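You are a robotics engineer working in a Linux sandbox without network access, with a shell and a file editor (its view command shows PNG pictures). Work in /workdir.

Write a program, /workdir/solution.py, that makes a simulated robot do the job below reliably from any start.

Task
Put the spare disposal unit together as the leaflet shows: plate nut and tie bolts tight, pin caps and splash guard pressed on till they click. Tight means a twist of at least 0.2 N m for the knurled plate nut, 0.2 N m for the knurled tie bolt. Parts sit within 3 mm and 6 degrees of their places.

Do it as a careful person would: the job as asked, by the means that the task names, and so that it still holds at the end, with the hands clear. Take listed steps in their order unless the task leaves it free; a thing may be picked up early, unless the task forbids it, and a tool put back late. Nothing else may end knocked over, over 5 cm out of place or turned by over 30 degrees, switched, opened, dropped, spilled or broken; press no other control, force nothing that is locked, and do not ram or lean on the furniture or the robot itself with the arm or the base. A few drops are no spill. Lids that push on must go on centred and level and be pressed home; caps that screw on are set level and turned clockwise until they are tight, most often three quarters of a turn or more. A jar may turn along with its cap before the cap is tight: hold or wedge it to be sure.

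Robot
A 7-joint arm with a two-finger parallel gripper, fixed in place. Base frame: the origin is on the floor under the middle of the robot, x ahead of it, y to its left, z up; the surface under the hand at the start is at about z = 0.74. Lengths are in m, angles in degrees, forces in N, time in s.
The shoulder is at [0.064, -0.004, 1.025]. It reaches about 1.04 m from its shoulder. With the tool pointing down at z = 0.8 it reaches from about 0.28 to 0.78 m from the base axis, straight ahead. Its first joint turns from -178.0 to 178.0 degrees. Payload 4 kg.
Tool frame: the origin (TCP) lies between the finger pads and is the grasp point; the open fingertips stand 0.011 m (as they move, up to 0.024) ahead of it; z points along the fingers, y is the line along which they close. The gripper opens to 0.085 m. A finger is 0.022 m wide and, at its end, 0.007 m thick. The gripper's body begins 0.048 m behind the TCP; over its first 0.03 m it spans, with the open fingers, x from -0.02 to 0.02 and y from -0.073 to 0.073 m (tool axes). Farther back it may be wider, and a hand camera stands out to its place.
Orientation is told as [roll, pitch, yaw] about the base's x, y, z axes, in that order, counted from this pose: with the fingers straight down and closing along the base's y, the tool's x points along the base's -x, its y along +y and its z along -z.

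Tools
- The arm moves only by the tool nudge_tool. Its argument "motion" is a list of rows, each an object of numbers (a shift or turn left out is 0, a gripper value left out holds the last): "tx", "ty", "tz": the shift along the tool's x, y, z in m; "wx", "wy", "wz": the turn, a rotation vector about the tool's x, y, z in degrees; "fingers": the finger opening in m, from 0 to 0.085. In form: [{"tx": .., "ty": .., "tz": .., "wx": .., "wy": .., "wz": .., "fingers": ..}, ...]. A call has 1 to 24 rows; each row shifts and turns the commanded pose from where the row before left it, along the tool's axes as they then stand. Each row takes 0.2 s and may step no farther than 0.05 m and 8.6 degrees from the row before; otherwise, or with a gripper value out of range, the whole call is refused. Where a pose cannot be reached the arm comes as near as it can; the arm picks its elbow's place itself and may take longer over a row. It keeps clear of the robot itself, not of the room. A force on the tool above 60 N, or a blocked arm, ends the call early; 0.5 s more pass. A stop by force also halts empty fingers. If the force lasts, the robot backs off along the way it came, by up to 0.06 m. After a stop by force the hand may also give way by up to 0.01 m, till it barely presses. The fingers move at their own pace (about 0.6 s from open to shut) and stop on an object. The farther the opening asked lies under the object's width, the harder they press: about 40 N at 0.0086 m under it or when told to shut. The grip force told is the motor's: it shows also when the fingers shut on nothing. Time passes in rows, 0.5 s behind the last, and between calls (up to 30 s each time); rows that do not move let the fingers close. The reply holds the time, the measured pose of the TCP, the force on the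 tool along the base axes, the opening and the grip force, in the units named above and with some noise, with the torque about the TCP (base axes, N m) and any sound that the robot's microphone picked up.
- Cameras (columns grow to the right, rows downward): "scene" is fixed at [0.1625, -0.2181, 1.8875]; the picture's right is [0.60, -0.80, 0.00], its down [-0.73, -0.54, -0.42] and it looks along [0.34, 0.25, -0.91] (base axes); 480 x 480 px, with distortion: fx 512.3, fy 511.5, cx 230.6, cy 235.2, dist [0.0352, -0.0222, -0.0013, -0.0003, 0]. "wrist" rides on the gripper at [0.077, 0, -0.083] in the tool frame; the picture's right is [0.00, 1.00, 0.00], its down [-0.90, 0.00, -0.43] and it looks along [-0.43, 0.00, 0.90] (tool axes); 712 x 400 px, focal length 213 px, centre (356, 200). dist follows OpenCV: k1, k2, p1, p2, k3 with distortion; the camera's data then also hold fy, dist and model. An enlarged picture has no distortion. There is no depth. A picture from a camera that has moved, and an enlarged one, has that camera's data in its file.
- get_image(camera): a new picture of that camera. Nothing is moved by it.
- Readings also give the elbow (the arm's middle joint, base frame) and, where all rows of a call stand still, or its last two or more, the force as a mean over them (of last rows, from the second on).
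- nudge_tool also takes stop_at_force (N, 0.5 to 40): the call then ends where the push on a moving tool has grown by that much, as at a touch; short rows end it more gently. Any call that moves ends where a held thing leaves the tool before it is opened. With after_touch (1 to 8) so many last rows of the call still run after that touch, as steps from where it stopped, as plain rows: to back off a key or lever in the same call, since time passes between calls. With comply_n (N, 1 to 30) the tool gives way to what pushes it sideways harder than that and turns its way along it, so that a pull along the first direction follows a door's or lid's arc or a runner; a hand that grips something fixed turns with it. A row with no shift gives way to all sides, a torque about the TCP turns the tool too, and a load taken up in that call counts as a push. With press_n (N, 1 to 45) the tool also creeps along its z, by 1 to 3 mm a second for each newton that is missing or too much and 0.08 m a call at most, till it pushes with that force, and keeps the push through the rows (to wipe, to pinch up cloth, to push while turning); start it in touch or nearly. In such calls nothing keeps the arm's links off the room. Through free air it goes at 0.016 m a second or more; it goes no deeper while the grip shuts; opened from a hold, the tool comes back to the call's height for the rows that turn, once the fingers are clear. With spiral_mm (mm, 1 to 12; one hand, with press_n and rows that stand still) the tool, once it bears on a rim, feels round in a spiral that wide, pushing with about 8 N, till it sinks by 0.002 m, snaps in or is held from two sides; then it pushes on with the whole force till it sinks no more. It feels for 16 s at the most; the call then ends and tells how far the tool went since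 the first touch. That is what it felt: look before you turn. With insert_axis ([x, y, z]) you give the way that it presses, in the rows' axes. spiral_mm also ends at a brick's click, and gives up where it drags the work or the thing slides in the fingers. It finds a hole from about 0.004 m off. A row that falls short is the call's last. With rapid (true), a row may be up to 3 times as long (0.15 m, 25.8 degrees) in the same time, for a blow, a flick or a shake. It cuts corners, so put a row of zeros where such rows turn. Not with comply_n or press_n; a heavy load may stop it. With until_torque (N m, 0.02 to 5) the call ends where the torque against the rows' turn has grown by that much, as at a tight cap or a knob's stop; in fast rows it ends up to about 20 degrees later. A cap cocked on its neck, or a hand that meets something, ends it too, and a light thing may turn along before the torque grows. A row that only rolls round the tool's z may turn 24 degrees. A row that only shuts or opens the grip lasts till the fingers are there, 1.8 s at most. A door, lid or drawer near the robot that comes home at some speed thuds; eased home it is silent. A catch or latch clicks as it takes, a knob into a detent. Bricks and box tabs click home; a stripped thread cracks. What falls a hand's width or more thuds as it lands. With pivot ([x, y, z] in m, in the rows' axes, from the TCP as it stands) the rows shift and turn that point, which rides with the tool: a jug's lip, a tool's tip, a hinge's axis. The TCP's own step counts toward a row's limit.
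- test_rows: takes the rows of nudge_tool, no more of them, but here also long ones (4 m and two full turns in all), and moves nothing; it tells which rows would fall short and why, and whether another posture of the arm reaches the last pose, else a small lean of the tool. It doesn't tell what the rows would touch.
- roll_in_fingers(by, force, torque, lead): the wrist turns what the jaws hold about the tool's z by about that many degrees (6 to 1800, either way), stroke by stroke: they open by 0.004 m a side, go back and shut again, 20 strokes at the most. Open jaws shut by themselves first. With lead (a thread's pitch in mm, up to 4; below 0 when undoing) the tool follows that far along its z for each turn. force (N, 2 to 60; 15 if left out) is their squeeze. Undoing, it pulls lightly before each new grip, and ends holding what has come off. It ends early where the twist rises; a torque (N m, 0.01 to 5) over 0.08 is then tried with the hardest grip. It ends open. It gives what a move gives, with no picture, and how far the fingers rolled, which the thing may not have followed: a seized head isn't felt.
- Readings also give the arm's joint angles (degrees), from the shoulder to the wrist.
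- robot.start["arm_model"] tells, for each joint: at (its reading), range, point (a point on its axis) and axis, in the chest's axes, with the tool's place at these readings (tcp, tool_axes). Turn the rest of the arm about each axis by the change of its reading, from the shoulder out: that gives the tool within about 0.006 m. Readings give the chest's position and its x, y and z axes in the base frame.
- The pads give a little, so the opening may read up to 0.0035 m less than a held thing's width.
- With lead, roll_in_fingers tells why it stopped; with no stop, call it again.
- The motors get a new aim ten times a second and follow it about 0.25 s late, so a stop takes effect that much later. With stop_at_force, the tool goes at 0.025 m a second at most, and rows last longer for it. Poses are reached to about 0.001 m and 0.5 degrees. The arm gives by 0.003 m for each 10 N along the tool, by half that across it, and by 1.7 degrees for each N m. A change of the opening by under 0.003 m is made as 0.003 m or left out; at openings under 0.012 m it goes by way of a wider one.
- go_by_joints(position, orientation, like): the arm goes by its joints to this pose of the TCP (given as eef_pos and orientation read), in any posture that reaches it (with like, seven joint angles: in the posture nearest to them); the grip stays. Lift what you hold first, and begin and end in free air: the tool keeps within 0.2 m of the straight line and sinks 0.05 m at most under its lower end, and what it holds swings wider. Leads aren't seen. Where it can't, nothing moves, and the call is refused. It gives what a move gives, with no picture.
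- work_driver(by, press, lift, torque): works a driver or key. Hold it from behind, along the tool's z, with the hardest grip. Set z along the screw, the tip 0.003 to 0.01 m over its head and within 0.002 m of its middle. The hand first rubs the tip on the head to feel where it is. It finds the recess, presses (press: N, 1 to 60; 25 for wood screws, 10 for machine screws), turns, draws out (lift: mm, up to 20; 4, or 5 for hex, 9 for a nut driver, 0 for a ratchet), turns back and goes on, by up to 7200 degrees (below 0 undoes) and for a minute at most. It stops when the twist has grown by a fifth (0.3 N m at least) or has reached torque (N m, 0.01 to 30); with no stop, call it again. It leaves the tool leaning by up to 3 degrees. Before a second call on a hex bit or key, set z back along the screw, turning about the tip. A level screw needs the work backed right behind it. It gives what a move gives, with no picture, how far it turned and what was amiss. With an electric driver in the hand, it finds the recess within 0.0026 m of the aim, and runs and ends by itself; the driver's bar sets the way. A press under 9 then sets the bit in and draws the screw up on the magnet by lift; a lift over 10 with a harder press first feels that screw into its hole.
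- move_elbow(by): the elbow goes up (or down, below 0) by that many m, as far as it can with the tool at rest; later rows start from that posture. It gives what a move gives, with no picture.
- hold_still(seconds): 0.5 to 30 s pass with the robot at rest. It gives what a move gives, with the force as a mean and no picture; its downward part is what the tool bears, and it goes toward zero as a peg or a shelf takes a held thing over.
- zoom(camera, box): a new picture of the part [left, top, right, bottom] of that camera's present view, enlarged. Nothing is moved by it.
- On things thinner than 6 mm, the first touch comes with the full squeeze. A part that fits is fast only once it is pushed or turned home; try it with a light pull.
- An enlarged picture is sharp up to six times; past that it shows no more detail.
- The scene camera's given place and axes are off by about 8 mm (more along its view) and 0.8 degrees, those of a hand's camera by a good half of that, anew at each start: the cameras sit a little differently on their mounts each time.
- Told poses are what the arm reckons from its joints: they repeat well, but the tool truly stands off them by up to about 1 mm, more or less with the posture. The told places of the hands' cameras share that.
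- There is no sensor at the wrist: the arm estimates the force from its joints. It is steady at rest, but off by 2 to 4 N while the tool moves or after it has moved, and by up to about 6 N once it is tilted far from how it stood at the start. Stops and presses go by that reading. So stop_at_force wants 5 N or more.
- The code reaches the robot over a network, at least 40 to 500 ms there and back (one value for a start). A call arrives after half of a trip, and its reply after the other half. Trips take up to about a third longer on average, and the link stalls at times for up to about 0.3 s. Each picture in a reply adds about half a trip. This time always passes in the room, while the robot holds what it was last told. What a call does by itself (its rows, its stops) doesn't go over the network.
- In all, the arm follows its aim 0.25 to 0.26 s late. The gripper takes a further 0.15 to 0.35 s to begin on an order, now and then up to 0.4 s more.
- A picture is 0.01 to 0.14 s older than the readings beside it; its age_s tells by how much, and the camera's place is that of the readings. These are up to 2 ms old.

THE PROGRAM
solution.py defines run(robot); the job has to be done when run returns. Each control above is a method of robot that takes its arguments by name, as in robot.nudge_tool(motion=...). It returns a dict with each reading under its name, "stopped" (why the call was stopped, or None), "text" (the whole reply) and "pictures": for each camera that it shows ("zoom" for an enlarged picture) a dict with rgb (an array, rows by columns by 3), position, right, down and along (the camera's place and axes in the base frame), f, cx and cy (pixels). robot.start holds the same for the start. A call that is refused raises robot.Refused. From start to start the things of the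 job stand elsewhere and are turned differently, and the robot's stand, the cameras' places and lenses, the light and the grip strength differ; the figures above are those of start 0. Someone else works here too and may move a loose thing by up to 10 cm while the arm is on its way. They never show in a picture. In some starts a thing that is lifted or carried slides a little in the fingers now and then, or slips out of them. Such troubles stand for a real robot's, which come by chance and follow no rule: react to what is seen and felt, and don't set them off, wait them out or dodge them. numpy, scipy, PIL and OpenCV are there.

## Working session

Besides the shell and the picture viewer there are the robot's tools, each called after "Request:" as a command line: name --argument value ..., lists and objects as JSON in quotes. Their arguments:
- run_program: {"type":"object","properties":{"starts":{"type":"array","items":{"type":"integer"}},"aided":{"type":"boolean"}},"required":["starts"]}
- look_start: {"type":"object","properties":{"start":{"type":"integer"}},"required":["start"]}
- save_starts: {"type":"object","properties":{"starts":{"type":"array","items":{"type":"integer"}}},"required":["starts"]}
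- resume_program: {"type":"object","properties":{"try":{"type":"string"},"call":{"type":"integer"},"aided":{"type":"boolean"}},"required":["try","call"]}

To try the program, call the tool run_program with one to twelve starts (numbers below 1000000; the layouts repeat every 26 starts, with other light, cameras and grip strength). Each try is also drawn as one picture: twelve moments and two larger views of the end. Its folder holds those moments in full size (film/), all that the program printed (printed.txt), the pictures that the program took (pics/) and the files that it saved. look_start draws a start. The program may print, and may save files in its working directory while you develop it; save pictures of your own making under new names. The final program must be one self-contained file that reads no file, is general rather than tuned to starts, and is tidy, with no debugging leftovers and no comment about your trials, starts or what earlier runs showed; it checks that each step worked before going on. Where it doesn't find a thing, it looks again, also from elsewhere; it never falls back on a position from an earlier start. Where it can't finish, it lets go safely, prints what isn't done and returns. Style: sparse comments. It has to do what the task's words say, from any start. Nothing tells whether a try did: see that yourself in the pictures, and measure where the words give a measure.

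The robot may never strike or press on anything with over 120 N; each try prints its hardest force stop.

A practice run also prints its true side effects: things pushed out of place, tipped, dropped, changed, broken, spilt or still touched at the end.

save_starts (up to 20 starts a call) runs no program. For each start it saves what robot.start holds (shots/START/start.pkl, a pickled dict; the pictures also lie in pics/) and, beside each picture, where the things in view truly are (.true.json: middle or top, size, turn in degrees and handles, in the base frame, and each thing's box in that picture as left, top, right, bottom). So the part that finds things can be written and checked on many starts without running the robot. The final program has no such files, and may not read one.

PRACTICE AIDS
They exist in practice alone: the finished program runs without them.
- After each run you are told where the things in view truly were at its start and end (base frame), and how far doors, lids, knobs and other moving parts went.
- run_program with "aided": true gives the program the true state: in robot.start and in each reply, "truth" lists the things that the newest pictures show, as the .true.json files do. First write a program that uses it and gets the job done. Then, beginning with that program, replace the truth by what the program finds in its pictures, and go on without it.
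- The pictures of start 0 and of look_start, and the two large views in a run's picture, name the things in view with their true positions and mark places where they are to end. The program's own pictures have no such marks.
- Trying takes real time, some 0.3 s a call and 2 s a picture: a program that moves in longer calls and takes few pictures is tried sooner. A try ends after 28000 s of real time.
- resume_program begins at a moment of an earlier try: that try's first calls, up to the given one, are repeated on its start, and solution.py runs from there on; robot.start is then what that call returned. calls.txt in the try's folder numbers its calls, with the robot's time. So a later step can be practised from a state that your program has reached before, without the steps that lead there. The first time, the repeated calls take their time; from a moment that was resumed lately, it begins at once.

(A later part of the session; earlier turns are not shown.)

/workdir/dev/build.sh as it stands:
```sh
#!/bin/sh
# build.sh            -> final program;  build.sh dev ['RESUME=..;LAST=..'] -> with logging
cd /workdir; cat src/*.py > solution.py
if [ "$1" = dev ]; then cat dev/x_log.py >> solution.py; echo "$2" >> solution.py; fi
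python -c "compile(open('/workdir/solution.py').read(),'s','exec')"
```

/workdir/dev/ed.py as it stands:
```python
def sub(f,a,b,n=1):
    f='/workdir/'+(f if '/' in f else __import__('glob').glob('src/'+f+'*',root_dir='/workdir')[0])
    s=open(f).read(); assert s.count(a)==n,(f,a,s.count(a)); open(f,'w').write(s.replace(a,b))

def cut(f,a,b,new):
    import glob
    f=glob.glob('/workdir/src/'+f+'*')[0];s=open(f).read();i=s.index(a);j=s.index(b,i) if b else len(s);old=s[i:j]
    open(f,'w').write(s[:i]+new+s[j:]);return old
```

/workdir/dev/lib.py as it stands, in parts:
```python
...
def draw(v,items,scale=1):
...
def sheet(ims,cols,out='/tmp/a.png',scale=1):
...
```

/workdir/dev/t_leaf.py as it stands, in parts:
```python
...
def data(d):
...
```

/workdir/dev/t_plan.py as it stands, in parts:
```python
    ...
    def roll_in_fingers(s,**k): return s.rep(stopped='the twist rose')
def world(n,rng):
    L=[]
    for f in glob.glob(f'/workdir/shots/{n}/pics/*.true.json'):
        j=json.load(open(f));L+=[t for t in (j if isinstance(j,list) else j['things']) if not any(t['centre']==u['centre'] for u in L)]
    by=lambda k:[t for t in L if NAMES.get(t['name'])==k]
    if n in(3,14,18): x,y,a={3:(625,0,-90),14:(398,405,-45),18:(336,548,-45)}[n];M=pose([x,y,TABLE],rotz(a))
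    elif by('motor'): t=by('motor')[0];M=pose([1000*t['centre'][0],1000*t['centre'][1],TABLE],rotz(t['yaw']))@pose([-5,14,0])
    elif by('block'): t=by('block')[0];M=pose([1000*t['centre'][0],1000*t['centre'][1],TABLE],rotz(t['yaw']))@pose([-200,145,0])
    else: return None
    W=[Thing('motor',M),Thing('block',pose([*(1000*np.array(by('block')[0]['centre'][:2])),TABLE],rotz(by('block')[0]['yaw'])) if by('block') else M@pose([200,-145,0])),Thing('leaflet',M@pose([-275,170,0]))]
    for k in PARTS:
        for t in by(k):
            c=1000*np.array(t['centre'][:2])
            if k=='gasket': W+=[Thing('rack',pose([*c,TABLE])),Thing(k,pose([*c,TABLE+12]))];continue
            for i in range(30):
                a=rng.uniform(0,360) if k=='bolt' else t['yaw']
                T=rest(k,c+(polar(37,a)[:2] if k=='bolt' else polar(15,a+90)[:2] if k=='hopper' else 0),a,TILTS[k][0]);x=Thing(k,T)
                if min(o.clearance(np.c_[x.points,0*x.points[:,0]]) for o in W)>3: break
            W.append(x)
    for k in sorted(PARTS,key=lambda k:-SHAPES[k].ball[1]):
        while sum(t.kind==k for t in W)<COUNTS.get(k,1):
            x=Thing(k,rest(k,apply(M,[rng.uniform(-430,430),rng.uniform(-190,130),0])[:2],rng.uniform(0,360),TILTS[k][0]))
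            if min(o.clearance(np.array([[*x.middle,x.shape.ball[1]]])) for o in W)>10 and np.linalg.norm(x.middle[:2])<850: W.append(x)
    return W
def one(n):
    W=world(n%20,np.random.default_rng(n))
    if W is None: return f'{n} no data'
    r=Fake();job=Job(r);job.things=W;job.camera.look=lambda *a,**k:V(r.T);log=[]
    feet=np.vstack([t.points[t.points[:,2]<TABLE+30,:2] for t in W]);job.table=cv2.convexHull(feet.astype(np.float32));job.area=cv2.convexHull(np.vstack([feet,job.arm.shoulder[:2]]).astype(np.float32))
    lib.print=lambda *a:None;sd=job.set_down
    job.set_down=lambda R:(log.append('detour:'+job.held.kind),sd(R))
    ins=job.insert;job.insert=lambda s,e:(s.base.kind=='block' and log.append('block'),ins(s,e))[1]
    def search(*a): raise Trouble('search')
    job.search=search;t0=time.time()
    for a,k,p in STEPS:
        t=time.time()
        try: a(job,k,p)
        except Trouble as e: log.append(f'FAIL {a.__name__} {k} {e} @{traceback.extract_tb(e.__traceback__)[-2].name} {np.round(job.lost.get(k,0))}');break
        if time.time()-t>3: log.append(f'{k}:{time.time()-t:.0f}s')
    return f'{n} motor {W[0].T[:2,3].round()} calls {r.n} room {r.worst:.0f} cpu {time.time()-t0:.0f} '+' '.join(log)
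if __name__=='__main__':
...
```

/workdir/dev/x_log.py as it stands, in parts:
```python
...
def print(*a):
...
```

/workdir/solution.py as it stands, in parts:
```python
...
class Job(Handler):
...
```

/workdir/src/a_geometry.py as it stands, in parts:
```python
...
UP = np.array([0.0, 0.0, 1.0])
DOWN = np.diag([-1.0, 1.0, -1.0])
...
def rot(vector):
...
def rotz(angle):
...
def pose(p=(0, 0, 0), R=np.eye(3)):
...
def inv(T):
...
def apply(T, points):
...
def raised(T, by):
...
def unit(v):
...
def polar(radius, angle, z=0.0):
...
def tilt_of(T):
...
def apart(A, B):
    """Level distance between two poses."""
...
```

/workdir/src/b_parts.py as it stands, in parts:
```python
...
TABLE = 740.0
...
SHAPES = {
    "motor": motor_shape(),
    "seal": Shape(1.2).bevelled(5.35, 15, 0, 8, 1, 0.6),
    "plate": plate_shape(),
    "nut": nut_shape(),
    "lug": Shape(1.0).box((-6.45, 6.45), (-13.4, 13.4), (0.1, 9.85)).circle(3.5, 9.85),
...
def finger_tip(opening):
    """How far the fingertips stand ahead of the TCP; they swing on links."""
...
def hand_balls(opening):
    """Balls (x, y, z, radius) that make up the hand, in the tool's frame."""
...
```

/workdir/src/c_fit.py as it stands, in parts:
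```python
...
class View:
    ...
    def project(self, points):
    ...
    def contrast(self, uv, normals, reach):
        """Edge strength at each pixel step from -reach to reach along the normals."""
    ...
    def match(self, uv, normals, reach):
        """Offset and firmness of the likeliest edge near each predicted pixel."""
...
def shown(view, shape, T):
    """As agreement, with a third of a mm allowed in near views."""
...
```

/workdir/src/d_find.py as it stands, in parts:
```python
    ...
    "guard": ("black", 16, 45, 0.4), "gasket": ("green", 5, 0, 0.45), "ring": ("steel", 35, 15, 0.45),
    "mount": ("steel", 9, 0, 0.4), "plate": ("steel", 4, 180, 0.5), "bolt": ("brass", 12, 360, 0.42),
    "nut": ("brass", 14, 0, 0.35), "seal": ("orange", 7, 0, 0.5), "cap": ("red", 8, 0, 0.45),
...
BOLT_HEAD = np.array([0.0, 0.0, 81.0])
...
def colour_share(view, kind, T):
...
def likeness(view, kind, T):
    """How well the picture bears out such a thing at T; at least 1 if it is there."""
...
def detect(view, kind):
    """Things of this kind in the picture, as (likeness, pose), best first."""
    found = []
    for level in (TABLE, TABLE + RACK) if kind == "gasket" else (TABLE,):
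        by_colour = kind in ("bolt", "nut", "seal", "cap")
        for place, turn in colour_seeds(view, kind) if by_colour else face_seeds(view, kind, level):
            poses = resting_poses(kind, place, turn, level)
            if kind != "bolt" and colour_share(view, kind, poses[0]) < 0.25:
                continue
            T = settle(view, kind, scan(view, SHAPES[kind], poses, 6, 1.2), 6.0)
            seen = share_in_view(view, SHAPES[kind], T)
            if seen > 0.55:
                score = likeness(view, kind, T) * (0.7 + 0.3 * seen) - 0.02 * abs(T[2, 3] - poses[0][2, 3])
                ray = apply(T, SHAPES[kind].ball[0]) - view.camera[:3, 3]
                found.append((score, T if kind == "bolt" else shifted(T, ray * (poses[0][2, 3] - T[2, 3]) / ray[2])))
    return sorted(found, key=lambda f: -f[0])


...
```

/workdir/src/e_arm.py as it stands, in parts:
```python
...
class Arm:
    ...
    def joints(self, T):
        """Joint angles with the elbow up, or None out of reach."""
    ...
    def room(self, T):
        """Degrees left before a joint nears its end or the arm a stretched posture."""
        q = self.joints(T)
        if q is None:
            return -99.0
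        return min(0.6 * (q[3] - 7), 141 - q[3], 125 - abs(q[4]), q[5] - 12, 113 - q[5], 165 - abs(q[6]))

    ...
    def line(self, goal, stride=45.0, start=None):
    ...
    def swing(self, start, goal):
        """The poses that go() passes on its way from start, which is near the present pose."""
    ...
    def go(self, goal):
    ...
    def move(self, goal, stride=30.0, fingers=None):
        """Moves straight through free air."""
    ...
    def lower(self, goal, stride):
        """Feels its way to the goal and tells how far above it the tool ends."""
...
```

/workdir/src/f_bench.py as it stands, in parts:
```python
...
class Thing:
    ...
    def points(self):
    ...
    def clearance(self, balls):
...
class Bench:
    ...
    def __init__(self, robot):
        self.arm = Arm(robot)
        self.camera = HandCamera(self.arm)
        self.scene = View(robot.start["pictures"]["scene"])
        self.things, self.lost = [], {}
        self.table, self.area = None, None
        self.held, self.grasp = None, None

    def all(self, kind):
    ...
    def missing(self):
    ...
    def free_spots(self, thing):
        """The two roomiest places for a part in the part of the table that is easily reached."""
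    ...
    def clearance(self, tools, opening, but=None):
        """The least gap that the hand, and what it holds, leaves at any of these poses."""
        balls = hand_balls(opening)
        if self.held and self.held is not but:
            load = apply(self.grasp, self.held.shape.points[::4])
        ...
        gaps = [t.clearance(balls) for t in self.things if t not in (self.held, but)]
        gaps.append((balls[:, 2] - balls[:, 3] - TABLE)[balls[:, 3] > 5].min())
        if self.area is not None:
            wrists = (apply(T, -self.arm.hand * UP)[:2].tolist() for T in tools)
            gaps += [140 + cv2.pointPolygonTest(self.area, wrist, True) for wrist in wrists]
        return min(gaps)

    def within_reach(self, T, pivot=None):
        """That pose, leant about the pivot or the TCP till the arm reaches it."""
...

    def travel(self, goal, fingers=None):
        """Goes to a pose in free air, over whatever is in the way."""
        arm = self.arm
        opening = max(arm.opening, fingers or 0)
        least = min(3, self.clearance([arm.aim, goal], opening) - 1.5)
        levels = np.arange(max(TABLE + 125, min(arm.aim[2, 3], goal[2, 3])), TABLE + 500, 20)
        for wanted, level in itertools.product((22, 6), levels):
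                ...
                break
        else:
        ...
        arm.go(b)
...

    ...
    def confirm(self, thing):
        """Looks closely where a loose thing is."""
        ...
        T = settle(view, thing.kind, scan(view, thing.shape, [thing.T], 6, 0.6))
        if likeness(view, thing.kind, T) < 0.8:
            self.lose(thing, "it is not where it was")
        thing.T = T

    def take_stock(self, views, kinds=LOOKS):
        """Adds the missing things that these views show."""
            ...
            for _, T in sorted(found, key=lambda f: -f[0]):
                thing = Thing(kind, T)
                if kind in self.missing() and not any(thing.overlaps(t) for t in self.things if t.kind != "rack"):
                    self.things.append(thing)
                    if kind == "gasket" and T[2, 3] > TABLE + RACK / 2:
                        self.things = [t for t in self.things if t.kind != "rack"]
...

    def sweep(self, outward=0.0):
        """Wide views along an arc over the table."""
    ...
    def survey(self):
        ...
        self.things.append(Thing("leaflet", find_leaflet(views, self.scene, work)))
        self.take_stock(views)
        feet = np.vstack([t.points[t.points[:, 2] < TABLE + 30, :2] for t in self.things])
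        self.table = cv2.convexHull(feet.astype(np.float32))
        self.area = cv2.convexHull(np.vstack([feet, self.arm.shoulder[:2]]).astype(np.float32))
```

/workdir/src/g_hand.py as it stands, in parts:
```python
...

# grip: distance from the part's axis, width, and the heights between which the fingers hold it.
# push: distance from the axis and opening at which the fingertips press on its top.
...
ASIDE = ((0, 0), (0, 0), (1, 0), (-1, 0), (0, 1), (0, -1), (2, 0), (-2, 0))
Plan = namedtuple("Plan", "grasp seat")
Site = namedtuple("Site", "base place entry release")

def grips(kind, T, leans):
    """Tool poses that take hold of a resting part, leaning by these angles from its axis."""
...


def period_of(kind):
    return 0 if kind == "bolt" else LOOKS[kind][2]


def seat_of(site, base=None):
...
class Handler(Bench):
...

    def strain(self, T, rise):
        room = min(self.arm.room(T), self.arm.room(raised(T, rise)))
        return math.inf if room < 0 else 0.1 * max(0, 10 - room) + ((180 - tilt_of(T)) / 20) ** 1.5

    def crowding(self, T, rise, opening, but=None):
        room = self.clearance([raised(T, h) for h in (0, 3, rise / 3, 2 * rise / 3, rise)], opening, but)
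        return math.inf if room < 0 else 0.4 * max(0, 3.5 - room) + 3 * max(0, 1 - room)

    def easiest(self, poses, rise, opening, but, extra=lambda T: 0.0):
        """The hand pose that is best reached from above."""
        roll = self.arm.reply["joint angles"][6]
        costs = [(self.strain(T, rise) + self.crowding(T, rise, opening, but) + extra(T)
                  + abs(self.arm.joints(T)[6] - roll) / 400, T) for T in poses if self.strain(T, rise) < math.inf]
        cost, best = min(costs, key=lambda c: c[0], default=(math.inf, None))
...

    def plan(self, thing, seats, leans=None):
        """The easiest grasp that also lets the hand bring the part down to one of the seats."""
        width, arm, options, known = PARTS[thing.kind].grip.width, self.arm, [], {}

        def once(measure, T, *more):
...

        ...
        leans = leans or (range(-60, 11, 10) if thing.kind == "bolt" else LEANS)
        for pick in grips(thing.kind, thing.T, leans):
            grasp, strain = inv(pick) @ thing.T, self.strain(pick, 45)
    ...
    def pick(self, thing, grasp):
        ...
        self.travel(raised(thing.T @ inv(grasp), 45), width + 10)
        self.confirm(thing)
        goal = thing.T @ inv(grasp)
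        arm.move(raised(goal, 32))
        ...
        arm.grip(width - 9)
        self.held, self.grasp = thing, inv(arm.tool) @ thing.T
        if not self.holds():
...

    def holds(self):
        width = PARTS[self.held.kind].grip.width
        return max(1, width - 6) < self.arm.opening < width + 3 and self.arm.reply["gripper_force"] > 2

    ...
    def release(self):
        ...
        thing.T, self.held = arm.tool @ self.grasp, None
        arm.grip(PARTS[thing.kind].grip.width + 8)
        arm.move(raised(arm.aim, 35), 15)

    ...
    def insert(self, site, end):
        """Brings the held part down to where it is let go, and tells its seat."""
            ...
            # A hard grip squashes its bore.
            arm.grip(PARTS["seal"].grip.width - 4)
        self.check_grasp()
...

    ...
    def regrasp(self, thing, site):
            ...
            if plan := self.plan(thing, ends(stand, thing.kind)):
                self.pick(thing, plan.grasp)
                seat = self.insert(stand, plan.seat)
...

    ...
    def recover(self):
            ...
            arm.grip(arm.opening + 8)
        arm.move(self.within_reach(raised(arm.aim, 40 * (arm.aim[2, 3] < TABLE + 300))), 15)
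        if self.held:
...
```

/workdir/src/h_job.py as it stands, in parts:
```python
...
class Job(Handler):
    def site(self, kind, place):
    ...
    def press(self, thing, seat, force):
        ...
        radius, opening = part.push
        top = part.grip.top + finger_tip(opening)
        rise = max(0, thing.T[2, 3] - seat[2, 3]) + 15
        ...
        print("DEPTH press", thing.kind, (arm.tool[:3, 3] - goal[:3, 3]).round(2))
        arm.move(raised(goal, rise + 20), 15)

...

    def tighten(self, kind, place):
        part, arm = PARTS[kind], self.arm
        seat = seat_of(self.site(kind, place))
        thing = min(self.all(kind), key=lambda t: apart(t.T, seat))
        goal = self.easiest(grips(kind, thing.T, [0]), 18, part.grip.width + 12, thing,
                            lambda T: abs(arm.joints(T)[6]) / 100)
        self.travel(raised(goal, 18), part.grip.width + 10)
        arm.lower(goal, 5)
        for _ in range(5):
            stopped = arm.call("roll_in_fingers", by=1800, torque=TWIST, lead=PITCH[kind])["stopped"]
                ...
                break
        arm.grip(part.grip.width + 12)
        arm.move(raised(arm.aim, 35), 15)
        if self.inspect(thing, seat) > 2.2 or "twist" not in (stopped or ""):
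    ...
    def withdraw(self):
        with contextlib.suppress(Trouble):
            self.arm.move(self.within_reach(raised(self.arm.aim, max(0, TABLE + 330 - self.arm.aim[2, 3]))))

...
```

```bash
cd /workdir/dev; python - <<'E'
from ed import sub,cut
cut('g_','# grip: distance','PITCH =','''# A grip: distance from the part's axis, width, the heights between which it holds, and from which sides.
Grip = namedtuple("Grip", "radius width low top sides", defaults=[range(0, 360, 15)])
# push: distance from the axis and opening at which the fingertips press on the part's top.
# seat: its height on its base; entry and release: how far above that it engages and is let go.
Part = namedtuple("Part", "name grips push base seat entry release")
PARTS = {
    "seal": Part("shaft seal", [Grip(0, 30, 1.5, 8)], (0, 14), "motor", 85.5, 36.5, 0),
    "plate": Part("turning plate", [Grip(0, 28, 5.5, 15, np.arange(7.5, 360, 15))], (0, 14), "motor", 93.3, 28.7, 0),
    "nut": Part("plate nut", [Grip(0, 26, 8, 20)], None, "motor", 108.8, 13.3, 9),
    "lug": Part("swivel lug", [Grip(0, 26.8, 2, 10, (90, 270)), Grip(0, 12.9, 2, 10, (0, 180))],
                (0, 14), "plate", 4, 18, 0),
    "cap": Part("pin cap", [Grip(0, 14, 3, 11)], (0, 0), "plate", 14.3, 8, 1.5),
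    "ring": Part("slotted ring", [Grip(48.9, 5.3, 20, 35)], (49.5, 0), "motor", 85.3, 19.7, 0),
    "gasket": Part("gasket", [Grip(56.4, 11.2, 1.8, 5.5)], (48.9, 12), "motor", 105, 15.5, 14.0),
    "hopper": Part("hopper", [Grip(39.8, 6.4, 64, 86)], (0, 74), "motor", 110.9, 13.1, 0),
    "bolt": Part("tie bolt", [Grip(0, 25, 75, 88), Grip(0, 6, 25, 45)], None, "hopper", -14.5, 68.5, 6),
    "mount": Part("mounting ring", [Grip(48.9, 13.4, 4, 9)], (39.8, 13), "hopper", 54, 32, 28.6),
    "guard": Part("splash guard", [Grip(33.2, 30.6, 6, 16)], (0, 74), "hopper", 75, 11, 7),
}
''')
sub('g_','"grasp seat")','"grasp width seat")')
cut('g_','def grips(','def period_of','''def takes(thing, grip, leans):
    """Tool poses that take a resting part in that grip, leaning by these angles from its axis."""
    T, tip = thing.T, finger_tip(grip.width)
    for side, flip, lean in itertools.product(grip.sides, (0, 180) if grip.radius else (0,), leans):
        R = T[:3, :3] @ rotz(side - 90 + flip) @ DOWN @ rot([0, lean, 0])
        if abs(R[2, 1]) > 0.16 or R[2, 2] > -0.45:
            continue
        middle = apply(T, polar(grip.radius, side, (grip.low + grip.top) / 2))
        if tilt_of(T) > 45:
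            floor = max(thing.points[:, 2].min() + 2, middle[2] - 10)
        else:
            floor = apply(T, polar(grip.radius, side, grip.low))[2]
        along = np.clip(-12 * R[2, 0], -3, 3)
        depth = (middle[2] - floor - (11 - abs(along)) * abs(R[2, 0])) / -R[2, 2]
        yield pose(middle - R @ [along, 0, tip - depth], R)


''')
cut('g_','    def strain','    def easiest','''    def strain(self, T, rise):
        lean, wrist = 180 - tilt_of(T), apply(T, -self.arm.hand * UP)
        room = min(self.arm.room(T), self.arm.room(raised(T, rise)))
        if room < 0 or cv2.pointPolygonTest(self.area, wrist[:2].tolist(), True) < -140:
            return math.inf
        room = min(room, 165 - 0.4 * lean - abs(self.arm.joints(T)[6]))
        return math.inf if room < 0 else 0.1 * max(0, 10 - room) + (lean / 20) ** 1.5

    def crowding(self, T, opening, but=None):
        room = self.clearance([raised(T, h) for h in (0, 3, 12, 24, 40, 60, 85, 115, 150)], opening, but)
        return math.inf if room < 0 else 0.4 * max(0, 3.5 - room) + 3 * max(0, 1 - room)

''')
sub('g_','self.crowding(T, rise, opening, but)','self.crowding(T, opening, but)')
sub('g_','width, arm, options, known = PARTS[thing.kind].grip.width, self.arm, [], {}','arm, options, known = self.arm, [], {}')
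cut('g_','        for pick in grips(','        self.confirm(thing)\n        goal','''        picks = [(rank, grip.width, pick) for rank, grip in enumerate(PARTS[thing.kind].grips)
                 for pick in takes(thing, grip, leans)]
        for rank, width, pick in picks:
            grasp, strain = inv(pick) @ thing.T, self.strain(pick, 45) + 2 * rank
            for seat in seats if strain < math.inf else ():
                place = seat @ inv(grasp)
                cost = strain + once(self.strain, place, rise)
                if cost < math.inf:
                    roll = [arm.reply["joint angles"][6], once(arm.joints, pick)[6], once(arm.joints, place)[6]]
                    options.append((cost + np.abs(np.diff(roll)).sum() / 400, pick, place, Plan(grasp, width, seat)))
        least, best = math.inf, None
        for cost, pick, place, plan in sorted(options, key=lambda o: o[0]):
            if cost >= least:
                break
            cost += once(self.crowding, pick, plan.width + 10)
            if cost < least:
                cost += once(self.crowding, place, plan.width + 8, thing)
            if cost < least:
                least, best = cost, plan
        return best

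    def pick(self, thing, plan):
        arm, (grasp, width, _) = self.arm, plan
        self.travel(raised(thing.T @ inv(grasp), 45), width + 10)
''')
sub('g_','self.held, self.grasp = thing, inv(arm.tool) @ thing.T','self.held, self.grasp, self.width = thing, inv(arm.tool) @ thing.T, width')
sub('f_','self.held, self.grasp = None, None','self.held, self.grasp, self.width = None, None, None')
sub('g_','''        width = PARTS[self.held.kind].grip.width
        return max(1, width - 6) < self.arm.opening < width + 3 and''','''        return max(1, self.width - 6) < self.arm.opening < self.width + 3 and''')
sub('g_','''        arm.grip(PARTS[thing.kind].grip.width + 8)
        arm.move(raised(arm.aim, 35), 15)''','''        arm.grip(self.width + 8)
        self.lift(35)''')
sub('g_','PARTS["seal"].grip.width','self.width')
sub('g_','self.pick(thing, plan.grasp)','self.pick(thing, plan)',3)
sub('g_','        arm.move(self.within_reach(raised(arm.aim, 40 * (arm.aim[2, 3] < TABLE + 300))), 15)','        self.lift(40 * (arm.aim[2, 3] < TABLE + 300))')
sub('f_','''    def travel(''','''    def lift(self, by):
        self.arm.move(self.within_reach(raised(self.arm.aim, by)), 15)

    def travel(''')
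sub('f_','least = min(3, self.clearance([arm.aim, goal], opening) - 1.5)','least = min(0, self.clearance([arm.aim, goal], opening)) - 2')
sub('e_',', 113 - q[5], 165 - abs(q[6]))',', 113 - q[5])')
sub('e_','Degrees left before a joint nears its end or the arm a stretched posture.','Degrees left before the elbow or the wrist nears its end or a stretched posture.')
sub('h_','part.grip.top','part.grips[0].top')
cut('h_','    def tighten','        for _ in range(5)','''    def tighten(self, kind, place):
        arm, grip, seat = self.arm, PARTS[kind].grips[0], seat_of(self.site(kind, place))
        thing = min(self.all(kind), key=lambda t: apart(t.T, seat))
        goal = self.easiest(takes(thing, grip, [0]), 18, grip.width + 12, thing, lambda T: abs(arm.joints(T)[6]) / 100)
        self.travel(raised(goal, 18), grip.width + 10)
        arm.lower(goal, 5)
''')
sub('h_','''        arm.grip(part.grip.width + 12)
        arm.move(raised(arm.aim, 35), 15)''','''        arm.grip(grip.width + 12)
        self.lift(35)''')
sub('h_','''            self.arm.move(self.within_reach(raised(self.arm.aim, max(0, TABLE + 330 - self.arm.aim[2, 3]))))''','''            self.lift(max(0, TABLE + 330 - self.arm.aim[2, 3]))''')
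sub('h_','''        arm.move(raised(goal, rise + 20), 15)''','''        arm.move(raised(goal, rise), 10)
        self.lift(20)''')
sub('dev/t_plan.py',"ins=job.insert;job.insert=lambda s,e:(s.base.kind=='block' and log.append('block'),ins(s,e))[1]","ins=job.insert;job.insert=lambda s,e:(job.held.kind=='bolt' and log.append(f'{s.base.kind[0]}{180-tilt_of(e@inv(job.grasp)):.0f}/{job.clearance([e@inv(job.grasp)],33,job.held):.0f}'),ins(s,e))[1]")
sub('dev/t_plan.py',"f'{n} motor {W[0].T[:2,3].round()} calls","f'{n} calls")
E
OMP_NUM_THREADS=1 python t_plan.py 'range(40)' | sed 's/detour:bolt/D/g; s/calls [0-9]* //' | cut -c1-170
```

```text
0 room 1 cpu 9 h60/3 D h60/3 D h60/3
1 room 0 cpu 11 D h50/4 D h50/5 D h60/3
2 room 0 cpu 8 h50/4 D h40/6 D h60/3
3 room 15 cpu 6 FAIL install bolt it lies where the hand cannot take it @regrasp [ 555. -201.  749.]
4 room 1 cpu 9 D h60/3 h50/5 D h50/5
5 room 99 cpu 1 FAIL install seal there is no free way for the arm @pick 0
6 room 5 cpu 7 FAIL install bolt there is no free way for the arm @pick 0
7 room 0 cpu 9 D h50/4 h50/4 h60/4
8 room 2 cpu 10 h60/4 D h60/5 D h60/3
9 room 1 cpu 6 FAIL install bolt there is no free way for the arm @pick 0
10 room 1 cpu 9 D h60/3 D h60/3 FAIL install bolt it lies where the hand cannot take it @regrasp [ 387. -315.  749.]
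11 room 5 cpu 7 D h60/3 FAIL install bolt it lies where the hand cannot take it @regrasp [ 415. -197.  749.]
12 room 2 cpu 9 D h50/4 h50/6 D h50/4
13 room 4 cpu 9 D h60/3 D h40/7 h60/3
14 room 0 cpu 10 D h60/3 D h50/4 h50/6
15 room 2 cpu 8 h60/4 D h60/3 h60/3
16 room 2 cpu 11 D h60/3 D h50/4 D h50/4
17 room 0 cpu 10 detour:lug D h50/4 D h60/3 h60/4
18 room 3 cpu 5 FAIL install bolt it lies where the hand cannot take it @regrasp [315. 313. 749.]
19 room 2 cpu 8 D h50/4 D h60/7 FAIL install bolt it lies where the hand cannot take it @regrasp [236. -18. 749.]
20 room 6 cpu 8 D h50/5 h60/3 h60/3
21 room 0 cpu 8 h60/3 h60/3 h60/4
22 room 0 cpu 6 h60/3 h60/5 D h60/3
23 room 1 cpu 6 h60/3 FAIL install bolt it lies where the hand cannot take it @regrasp [ 555. -199.  749.]
24 room 1 cpu 10 D h50/5 D h40/8 D h50/5
25 room 99 cpu 1 FAIL install seal there is no free way for the arm @pick 0
26 room 1 cpu 10 D h60/5 D h60/4 h60/4
27 room 1 cpu 8 h60/3 h40/4 h60/4
28 room 1 cpu 10 h50/5 D h60/3 D h60/3
29 room 1 cpu 6 h50/4 h60/3 FAIL install bolt it lies where the hand cannot take it @regrasp [ 458. -387.  749.]
30 room 0 cpu 10 D h60/3 h60/3 D h60/3
31 room 0 cpu 10 h60/3 D h60/4 D h50/6
32 room 3 cpu 11 D h60/3 h40/6 D h50/5
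33 room 4 cpu 11 D h50/4 D h50/4 D h50/4
34 room 0 cpu 10 D h60/4 h50/4 D h40/6
35 room 2 cpu 10 D h60/3 D h60/3 D h60/3
36 room 3 cpu 7 D FAIL install bolt there is no free way for the arm @set_down 0
37 room 0 cpu 10 detour:lug D h40/8 h30/6 h60/4
38 room 3 cpu 5 FAIL install bolt it lies where the hand cannot take it @regrasp [314. 313. 749.]
39 room 1 cpu 8 h50/4 D h60/7 D h60/7
```

```bash
cd /workdir/dev; cat > /tmp/t.py <<'E'
import sys;sys.path.insert(0,'/workdir/dev')
from t_plan import *
import builtins;pr=builtins.print
tr=Job.travel
def who(self,Ts,o):
    b=hand_balls(o);B=np.vstack([np.c_[apply(T,b[:,:3]),b[:,3]] for T in Ts]);t=min((t for t in self.things if t is not self.held),key=lambda t:t.clearance(B));return f'{t.kind}{t.clearance(B):.0f}/{self.clearance(Ts,o):.0f}'
def travel(self,goal,fingers=None):
    try: tr(self,goal,fingers)
    except Trouble:
        arm=self.arm;o=max(arm.opening,fingers or 0);pr('from',arm.aim[:3,3],np.round(arm.joints(arm.aim)),'to',goal[:3,3],np.round(arm.joints(goal)),o,who(self,[arm.aim,goal],o))
        for level in (1000,):
            a, b = (self.within_reach(raised(T, max(0, level - T[2, 3]))) for T in (arm.aim, goal))
            pr('  ',level,round(arm.room(a)),round(arm.room(b)),[who(self,x,o) for x in (arm.line(a,10),arm.swing(a,b),arm.line(goal,10,b))])
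        raise
Job.travel=travel
pl=Job.plan
def plan(self,thing,seats,leans=None):
    r=pl(self,thing,seats,leans)
    if leans and not r: pr('plan',thing.T[:3,3].round(),len(seats),[(g.width,round(180-tilt_of(p)),round(self.strain(p,45),1),who(self,[p],g.width+10)) for g in PARTS['bolt'].grips for p in takes(thing,g,(-105,-90,-60,90))])
    return r
Job.plan=plan
rs=Job.rests
def rests(self,thing,tilt):
    pr(' spots',self.free_spots(thing));return rs(self,thing,tilt)
Job.rests=rests
for n in (3,10,11,18,19,29,5,6,9,36): pr(one(n)[:60])
E
python /tmp/t.py | sed 's/np.float64//g' | cut -c1-330
```

```text
 spots [array([534, 143]), array([564, 158])]
plan [ 559. -157.  743.] 13 [(25, 22, 1.2, 'block-9/-9'), (25, 7, 0.2, 'block-8/-8'), (25, 23, 1.2, 'block-8/-8'), (25, 7, 0.2, 'block-8/-8'), (6, 22, 1.2, 'motor-33/-33'), (6, 7, 0.2, 'block-8/-8'), (6, 23, 1.2, 'block-7/-7'), (6, 7, 0.2, 'block-8/-8')]
3 calls 164 room 15 cpu 7 FAIL install bolt it lies where th
 spots [array([ 629, -110]), array([ 659, -110])]
 spots [array([ 629, -110]), array([ 659, -110])]
 spots [array([ 644, -110]), array([ 614, -110])]
plan [ 366. -276.  743.] 11 [(25, 22, inf, 'mount-2/-2'), (25, 7, (0.8), 'mount-3/-3'), (25, 23, inf, 'mount-1/-1'), (25, 7, 0.2, 'mount-3/-3'), (6, 22, inf, 'mount-1/-1'), (6, 7, (0.4), 'mount-4/-4'), (6, 23, inf, 'mount-1/-1'), (6, 7, (0.4), 'mount-4/-4')]
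10 calls 228 room 1 cpu 16 detour:bolt h60/3 bolt:3s detour:
 spots [array([489, 244]), array([489, 274])]
 spots [array([ 564, -191]), array([ 564, -161])]
plan [ 375. -178.  743.] 16 [(25, 22, inf, 'block-4/-4'), (25, 7, inf, 'block-1/-1'), (25, 23, inf, 'block-1/-1'), (25, 7, (0.5), 'block-1/-1'), (6, 22, inf, 'block-11/-11'), (6, 7, inf, 'block-11/-11'), (6, 23, inf, 'block-11/-11'), (6, 7, (1.1), 'block-11/-11')]
11 calls 196 room 5 cpu 10 detour:bolt h60/3 FAIL install bo
 spots [array([459, 404]), array([489, 374])]
plan [282. 344. 743.] 17 [(25, 22, 1.2, 'block-20/-20'), (25, 7, 0.2, 'block-20/-20'), (25, 23, 1.2, 'block-20/-20'), (25, 7, 0.2, 'block-20/-20'), (6, 22, 1.2, 'block-9/-9'), (6, 7, 0.2, 'block-9/-9'), (6, 23, 1.2, 'block-10/-10'), (6, 7, 0.2, 'block-9/-9')]
18 calls 164 room 3 cpu 7 FAIL install bolt it lies where th
 spots [array([352, 511]), array([337, 541])]
 spots [array([412, 151]), array([412, 121])]
 spots [array([412,  91]), array([412, 121])]
plan [242. -62. 743.] 10 [(25, 22, inf, 'bolt5/5'), (25, 7, inf, 'bolt5/5'), (25, 23, inf, 'bolt5/5'), (25, 7, inf, 'bolt5/5'), (6, 22, inf, 'bolt5/5'), (6, 7, inf, 'bolt5/5'), (6, 23, inf, 'bolt5/5'), (6, 7, inf, 'bolt5/5')]
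19 calls 228 room 2 cpu 14 detour:bolt h50/4 bolt:3s detour:
 spots [array([ 616, -195]), array([ 616, -165])]
plan [ 427. -419.  743.] 18 [(25, 22, 1.2, 'mount-4/-4'), (25, 7, 0.2, 'mount-4/-4'), (25, 23, 1.2, 'mount-3/-3'), (25, 7, 0.2, 'mount-4/-4'), (6, 22, 1.2, 'mount-3/-3'), (6, 7, 0.2, 'mount-4/-4'), (6, 23, 1.2, 'mount-4/-4'), (6, 7, 0.2, 'mount-4/-4')]
29 calls 196 room 1 cpu 11 h50/4 h60/3 FAIL install bolt it 
from [ 385.4  315.1 1069. ] [ 44.  20.   0.  78.   0.  82. 136.] to [ 627.   -398.    810.14] [-35.  67.   0.  36.  -0.  77.  28.] 85.2 motor16/-153
   1000 31 5 ['motor40/-153', 'motor40/-153', 'motor16/16']
5 calls 0 room 99 cpu 2 FAIL install seal there is no free w
 spots [array([554, -64]), array([584, -49])]
from [ 409.69 -153.4   915.01] [-31.  21.   0. 108. -12.  54. 114.] to [411.71 104.56 814.07] [ 45.  39.   0. 118.  49.  49.  28.] 85.0 motor3/3
   1000 42 34 ['motor40/40', 'motor40/40', 'motor-6/-6']
6 calls 164 room 5 cpu 12 FAIL install bolt there is no free
 spots [array([513, 180]), array([ 618, -135])]
from [ 459.36 -207.76  915.01] [-34.  28.   0.  96. -11.  59. 111.] to [493.25  25.35 813.82] [ 17.  32.   0. 120.  51.  26.  69.] 85.0 motor1/1
   1000 40 35 ['motor40/40', 'motor40/40', 'motor-3/-3']
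9 calls 164 room 1 cpu 13 FAIL install bolt there is no free
 spots [array([661, -91]), array([496, 209])]
from [ 527.8  -207.47  813.58] [-25.  46.   0.  82.  -2.  59. -12.] to [661.46 -91.8  814.58] [-12.  57.   0.  59.  -6.  70. -46.] 25.0 bolt39/11
   1000 27 16 ['motor40/18', 'motor40/40', 'motor40/-4']
36 calls 171 room 3 cpu 10 detour:bolt FAIL install bolt the
```

```bash
cd /workdir/dev; python - <<'E'
from ed import sub,cut
cut('f_','        if self.area is not None:','        return min(gaps)','')
sub('f_','''        opening = max(arm.opening, fingers or 0)
        least = min(0, self.clearance([arm.aim, goal], opening)) - 2
''','''        opening = arm.opening if fingers is None else fingers
        least = min(0, self.clearance([arm.aim, goal], opening)) - 2
''')
sub('g_','Grip(0, 6, 25, 45)], None,','Grip(0, 6, 45, 63), Grip(0, 6, 20, 40)],\n                 None,')
cut('g_','        if abs(R[2, 1]) > 0.16','def period_of','''        middle = apply(T, polar(grip.radius, side, (grip.low + grip.top) / 2))
        if lying:
            floor = max(thing.points[:, 2].min() + 2 + (grip.width / 2 + 12.5) * abs(R[2, 1]), middle[2] - 10)
        else:
            floor = apply(T, polar(grip.radius, side, grip.low))[2]
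        if R[2, 2] < -0.45 and (middle[2] > floor + 2 if lying else abs(R[2, 1]) < 0.16):
            along = np.clip(-12 * R[2, 0], -3, 3)
            depth = (middle[2] - floor - (11 - abs(along)) * abs(R[2, 0])) / -R[2, 2]
            yield pose(middle - R @ [along, 0, tip - depth], R)


''')
sub('g_','T, tip = thing.T, finger_tip(grip.width)','T, tip, lying = thing.T, finger_tip(grip.width), tilt_of(thing.T) > 45')
sub('g_','self.strain(pick, 45) + 2 * rank','self.strain(pick, 45) + 2 * rank + 15 * abs(pick[2, 1])')
sub('f_','''        gaps.append((balls[:, 2] - balls[:, 3] - TABLE)[balls[:, 3] > 5].min())''','''        gaps.append((balls[:, 2] - balls[:, 3] - TABLE)[balls[:, 3] > 5].min())''')
sub('dev/t_plan.py',"""    for k in PARTS:
        for t in by(k):""","""    real=pickle.load(open('/workdir/dev/bolts.pkl','rb')).get(n) if REAL else None
    if real: W+=[Thing('bolt',T) for T in real]
    for k in PARTS:
        for t in by(k) if not(real and k=='bolt') else ():""")
sub('dev/t_plan.py',"def world(n,rng):","def world(n,rng,REAL):")
sub('dev/t_plan.py',"np.random.default_rng(n))","np.random.default_rng(n),n<20)")
E
cat > /tmp/t.py <<'E'
import sys;sys.path.insert(0,'/workdir/dev')
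from t_leaf import *
out={}
for d in sorted(glob.glob('/workdir/runs/00[78]*')):
    V,S=data(d);W=[]
    for s,T in sorted((f for v in V for f in detect(v,'bolt') if f[0]>=1),key=lambda f:-f[0]):
        x=Thing('bolt',T)
        if not any(np.linalg.norm(x.middle-o.middle)<25 for o in W): W.append(x)
    out[int(d.split('start')[-1])]=[x.T for x in W[:3]];print(d[-7:],[(x.middle.round().tolist(),round(tilt_of(x.T))) for x in W])
pickle.dump(out,open('/workdir/dev/bolts.pkl','wb'))
E
python /tmp/t.py >/tmp/o.txt; grep -E 'rt(1|9|12|18|19) ' /tmp/o.txt; OMP_NUM_THREADS=1 python t_plan.py 'range(20)' | sed 's/detour:bolt/D/g; s/calls [0-9]* //' | cut -c1-170
```

```text
_start1 [([459.0, -297.0, 748.0], 83), ([319.0, -280.0, 749.0], 83), ([427.0, -486.0, 749.0], 83), ([493.0, 407.0, 747.0], 81), ([549.0, -58.0, 749.0], 83), ([833.0, 206.0, 751.0], 86)]
start12 [([557.0, -250.0, 748.0], 84), ([432.0, -304.0, 749.0], 85), ([750.0, -36.0, 748.0], 84), ([379.0, -149.0, 750.0], 85), ([493.0, -33.0, 748.0], 82), ([229.0, 389.0, 749.0], 82), ([587.0, 377.0, 749.0], 83), ([460.0, -58.0, 748.0], 82), ([296.0, -349.0, 748.0], 82), ([433.0, -165.0, 748.0], 82), ([648.0, 354.0, 750.0], 84), ([201.0, 407.0, 748.0], 82), ([294.0, 495.0, 748.0], 83), ([667.0, -677.0, 749.0], 82), ([584.0, -724.0, 749.0], 83), ([450.0, -143.0, 750.0], 84), ([379.0, -198.0, 749.0], 84), ([493.0, -105.0, 747.0], 82), ([301.0, 338.0, 749.0], 83), ([294.0, 526.0, 749.0], 84), ([481.0, 374.0, 748.0], 82), ([583.0, -507.0, 747.0], 82), ([212.0, -411.0, 749.0], 83), ([303.0, 379.0, 749.0], 83), ([521.0, 715.0, 749.0], 83), ([768.0, 196.0, 749.0], 82), ([613.0, -135.0, 748.0], 83), ([595.0, 51.0, 749.0], 83)]
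start18 [([481.0, 149.0, 748.0], 82), ([546.0, 201.0, 748.0], 83), ([317.0, 321.0, 749.0], 84), ([680.0, 16.0, 750.0], 85)]
start19 [([422.0, 464.0, 748.0], 82), ([353.0, 137.0, 749.0], 84), ([298.0, 191.0, 749.0], 83), ([152.0, 486.0, 748.0], 82), ([607.0, 254.0, 748.0], 82), ([151.0, 399.0, 749.0], 82)]
start19 [([422.0, 464.0, 749.0], 83), ([353.0, 137.0, 748.0], 83), ([298.0, 191.0, 750.0], 84), ([306.0, 106.0, 749.0], 83), ([151.0, 477.0, 749.0], 83)]
_start9 [([454.0, -396.0, 749.0], 84), ([504.0, 18.0, 749.0], 82), ([406.0, -313.0, 750.0], 85), ([670.0, 317.0, 748.0], 82), ([475.0, -196.0, 747.0], 80), ([620.0, 274.0, 748.0], 82), ([597.0, 470.0, 747.0], 81), ([503.0, -191.0, 748.0], 82), ([464.0, -79.0, 748.0], 82), ([312.0, 362.0, 749.0], 82), ([436.0, 400.0, 748.0], 82), ([196.0, 433.0, 748.0], 82), ([665.0, 44.0, 749.0], 83), ([624.0, 379.0, 749.0], 82)]
0 room 2 cpu 8 h60/7 h60/3 h60/6
1 room 0 cpu 8 h60/6 h60/4 h40/3
2 room 0 cpu 9 h50/4 D h60/3 D h60/3
3 room 0 cpu 9 D h60/6 b60/12 h0/8 h60/3
4 room 1 cpu 9 h50/4 h50/5 D h60/5
5 room 1 cpu 11 D h50/5 h60/4 D h50/4
6 room 1 cpu 10 D h50/4 h50/10 h60/4
7 room 2 cpu 7 h50/4 h60/7 FAIL install bolt it lies where the hand cannot take it @regrasp [1016.  299.  748.]
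8 room 2 cpu 10 D h50/4 h50/4 h50/8
9 room 0 cpu 8 h20/15 h60/4 h60/4
10 room 1 cpu 10 b50/14 h0/8 b60/12 h0/14 D h60/3
11 room 1 cpu 10 D h60/6 D h60/6 h60/3
12 room 0 cpu 9 h60/3 h50/4 b60/9 h0/11
13 room 0 cpu 8 h50/8 h60/6 h60/3
14 room 0 cpu 11 h60/4 D h60/6 h50/6
15 room 2 cpu 11 h60/4 D h60/3 h60/3
16 room 1 cpu 11 b50/13 h0/8 D h60/6 h60/6
17 room 0 cpu 12 detour:lug D h50/4 h60/8 h60/4
18 room 3 cpu 7 FAIL install bolt it lies where the hand cannot take it @regrasp [317. 321. 749.]
19 room 2 cpu 8 h40/4 FAIL install bolt it lies where the hand cannot take it @regrasp [298. 191. 750.]
```

```bash
cd /workdir/dev; cat > /tmp/t.py <<'E'
import sys;sys.path.insert(0,'/workdir/dev')
from t_leaf import *
rng=np.random.default_rng(0);ims=[]
for d in sorted(glob.glob('/workdir/runs/007*')+glob.glob('/workdir/runs/008*t[479]')):
    V,S=data(d);v=V[3]
    uv=rng.uniform([20,20],[690,380],(3000,2));n=unit(rng.normal(size=(3000,2)))
    o,f=v.match(uv,n,2);g=v.contrast(uv,n,2)
    F=sorted(((s,T,v) for v in V for s,T in detect(v,'bolt')),key=lambda f:-f[0]);W=[]
    for s,T,u in F:
        m=apply(T,BOLT_HEAD)
        if not any(np.linalg.norm(m-o[0])<15 for o in W): W.append((m,s,T,u))
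    print(d[-7:],'grad q25/50 %.3f %.3f'%tuple(np.percentile(g,[25,50])),'chance med %.2f'%np.median(f),'table',np.median(v.rgb[100:300,200:500].reshape(-1,3),0),'bolts',np.round([w[1] for w in W[:6]],2))
    if d[-2:] in('12','19','18','t9'):
        for m,s,T,u in W[:6]:
            c=u.project(apply(T,[0,0,44])).astype(int);im=np.pad(draw(u,[(SHAPES['bolt'],T)],2),((120,120),(120,120),(0,0)));ims.append(im[2*c[1]:2*c[1]+240,2*c[0]:2*c[0]+240])
sheet(ims,6)
E
python /tmp/t.py
```

```text
_start0 grad q25/50 0.021 0.044 chance med 0.05 table [158. 162. 138.] bolts [2.04 1.86 1.86 1.36 1.3  1.2 ]
_start1 grad q25/50 0.017 0.035 chance med 0.02 table [170. 154. 126.] bolts [1.81 1.58 1.56 1.2  1.04 1.03]
start12 grad q25/50 0.029 0.059 chance med 0.11 table [163. 160. 141.] bolts [2.   1.93 1.64 1.52 1.5  1.33]
start14 grad q25/50 0.018 0.040 chance med 0.04 table [180. 177. 157.] bolts [2.01 1.93 1.74 1.47 1.31 1.25]
start18 grad q25/50 0.017 0.042 chance med 0.03 table [197. 187. 163.] bolts [1.82 1.8  1.79 1.15 0.99 0.99]
start19 grad q25/50 0.026 0.050 chance med 0.07 table [217. 210. 186.] bolts [1.99 1.85 1.27 1.14 1.04 1.04]
_start2 grad q25/50 0.016 0.038 chance med 0.02 table [161. 152. 124.] bolts [1.74 1.59 1.51 1.24 1.23 0.96]
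_start3 grad q25/50 0.017 0.035 chance med 0.03 table [182. 179. 154.] bolts [1.96 1.89 1.69 1.37 1.23 1.08]
_start5 grad q25/50 0.024 0.046 chance med 0.07 table [164. 161. 141.] bolts [1.9  1.85 1.55 1.19 1.08 1.08]
_start8 grad q25/50 0.019 0.043 chance med 0.04 table [178. 178. 155.] bolts [2.06 2.03 1.86 1.16 1.15 1.14]
_start4 grad q25/50 0.030 0.063 chance med 0.13 table [192. 184. 166.] bolts [2.09 1.96 1.86 1.31 1.18 1.14]
_start7 grad q25/50 0.029 0.057 chance med 0.10 table [160. 148. 119.] bolts [1.92 1.78 1.51 1.49 1.22 1.2 ]
_start9 grad q25/50 0.014 0.032 chance med 0.02 table [188. 177. 148.] bolts [1.85 1.78 1.78 1.57 1.45 1.38]
```

View /tmp/a.png

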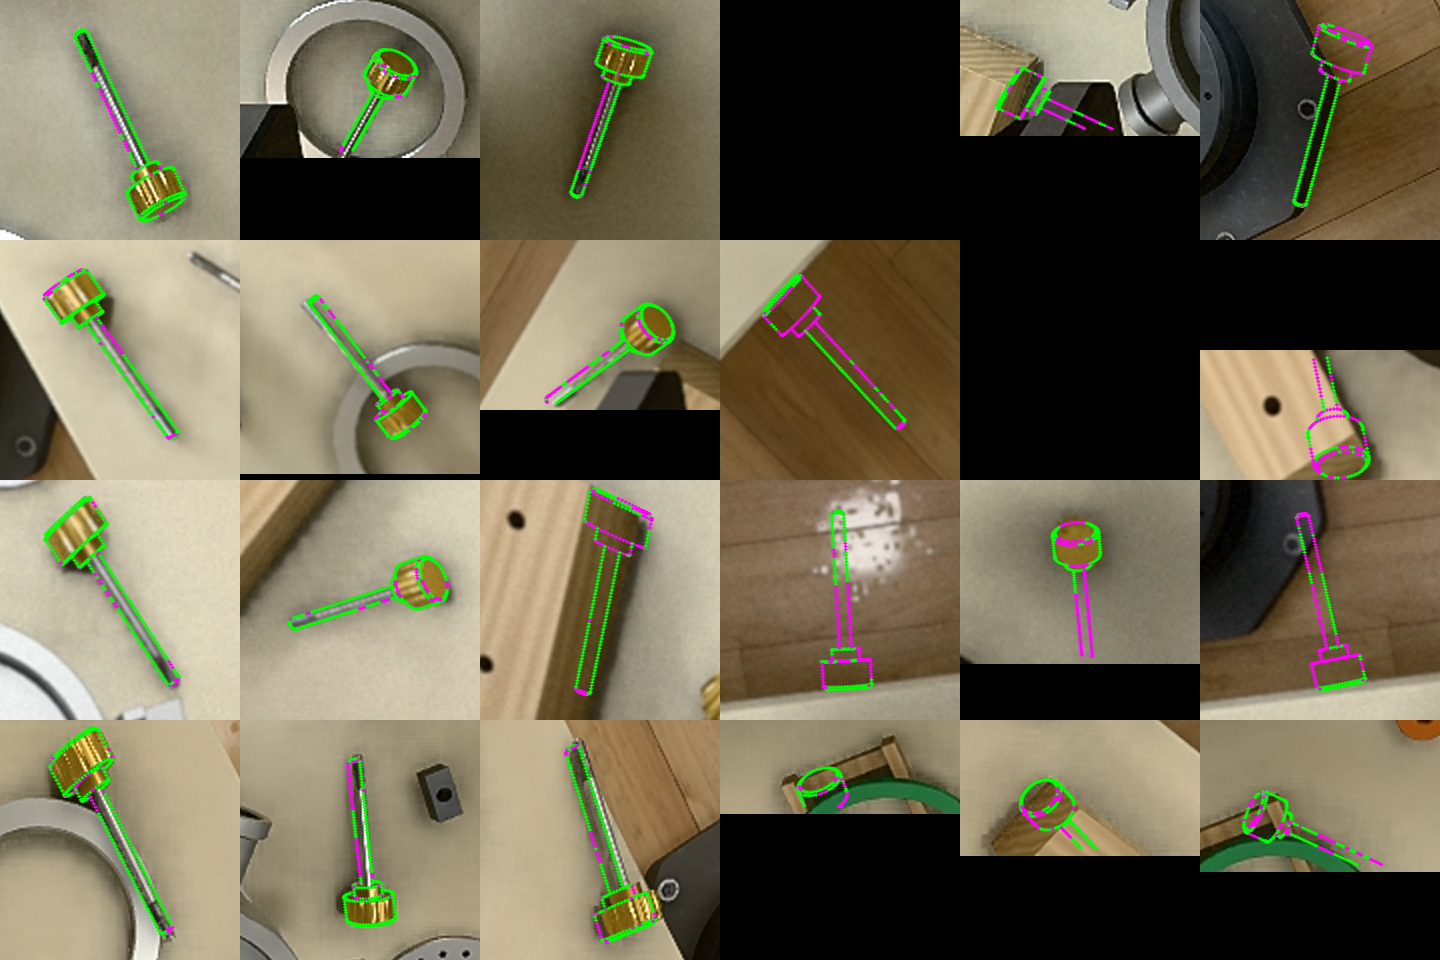

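```bash
cd /workdir/dev; python - <<'E'
from ed import sub,cut
sub('d_','"bolt": ("brass", 12, 360, 0.42)','"bolt": ("brass", 12, 360, 0.56)')
sub('d_','(0.7 + 0.3 * seen)','(0.55 + 0.45 * seen)')
sub('f_','''        if likeness(view, thing.kind, T) < 0.8:
''','''        if shown(view, thing.shape, T) < 0.33 or colour_share(view, thing.kind, T) < 0.3:
            self.misses.append(thing)
''')
sub('f_','self.things, self.lost = [], {}','self.things, self.misses, self.lost = [], [], {}')
sub('f_','''                thing = Thing(kind, T)
''','''                thing = Thing(kind, T)
                if sum(t.kind == kind and apart(t.T, T) < 8 for t in self.misses) > 1:
                    continue
''')
sub('f_','''        self.take_stock(views)
''','''        self.take_stock(views)
        for outward in (-130, 60):
            if self.missing():
                self.take_stock(self.sweep(outward))
''')
E
./build.sh dev; OMP_NUM_THREADS=1 python t_plan.py '[0]'
```

```text
multiprocessing.pool.RemoteTraceback: 
"""
Traceback (most recent call last):
  File "/workdir/dev/t_plan.py", line 63, in one
    try: a(job,k,p)
         ~^^^^^^^^^
  File "/workdir/src/h_job.py", line 30, in install
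    seat = self.insert(site, self.fetch(thing, site))
                             ~~~~~~~~~~^^^^^^^^^^^^^
  File "/workdir/src/g_hand.py", line 257, in fetch
    self.pick(thing, plan)
    ~~~~~~~~~^^^^^^^^^^^^^
  File "/workdir/src/g_hand.py", line 132, in pick
    self.confirm(thing)
    ~~~~~~~~~~~~^^^^^^^
  File "/workdir/src/f_bench.py", line 147, in confirm
    if shown(view, thing.shape, T) < 0.33 or colour_share(view, thing.kind, T) < 0.3:
                                             ~~~~~~~~~~~~^^^^^^^^^^^^^^^^^^^^^
  File "/workdir/src/d_find.py", line 46, in colour_share
    uv = body_pixels(view, HEAD if kind == "bolt" else SHAPES[kind], T)
  File "/workdir/src/d_find.py", line 35, in body_pixels
    _, uv, _ = view.outline(shape, T)
               ^^^^^^^^^^^^
AttributeError: 'V' object has no attribute 'outline'
"""

The above exception was the direct cause of the following exception:

Traceback (most recent call last):
  File "/workdir/dev/t_plan.py", line 70, in <module>
    for r in Pool(2).imap(one,eval(sys.argv[1])): print(r,flush=True)
             ~~~~~~~~~~~~^^^^^^^^^^^^^^^^^^^^^^^
AttributeError: 'V' object has no attribute 'outline'
```

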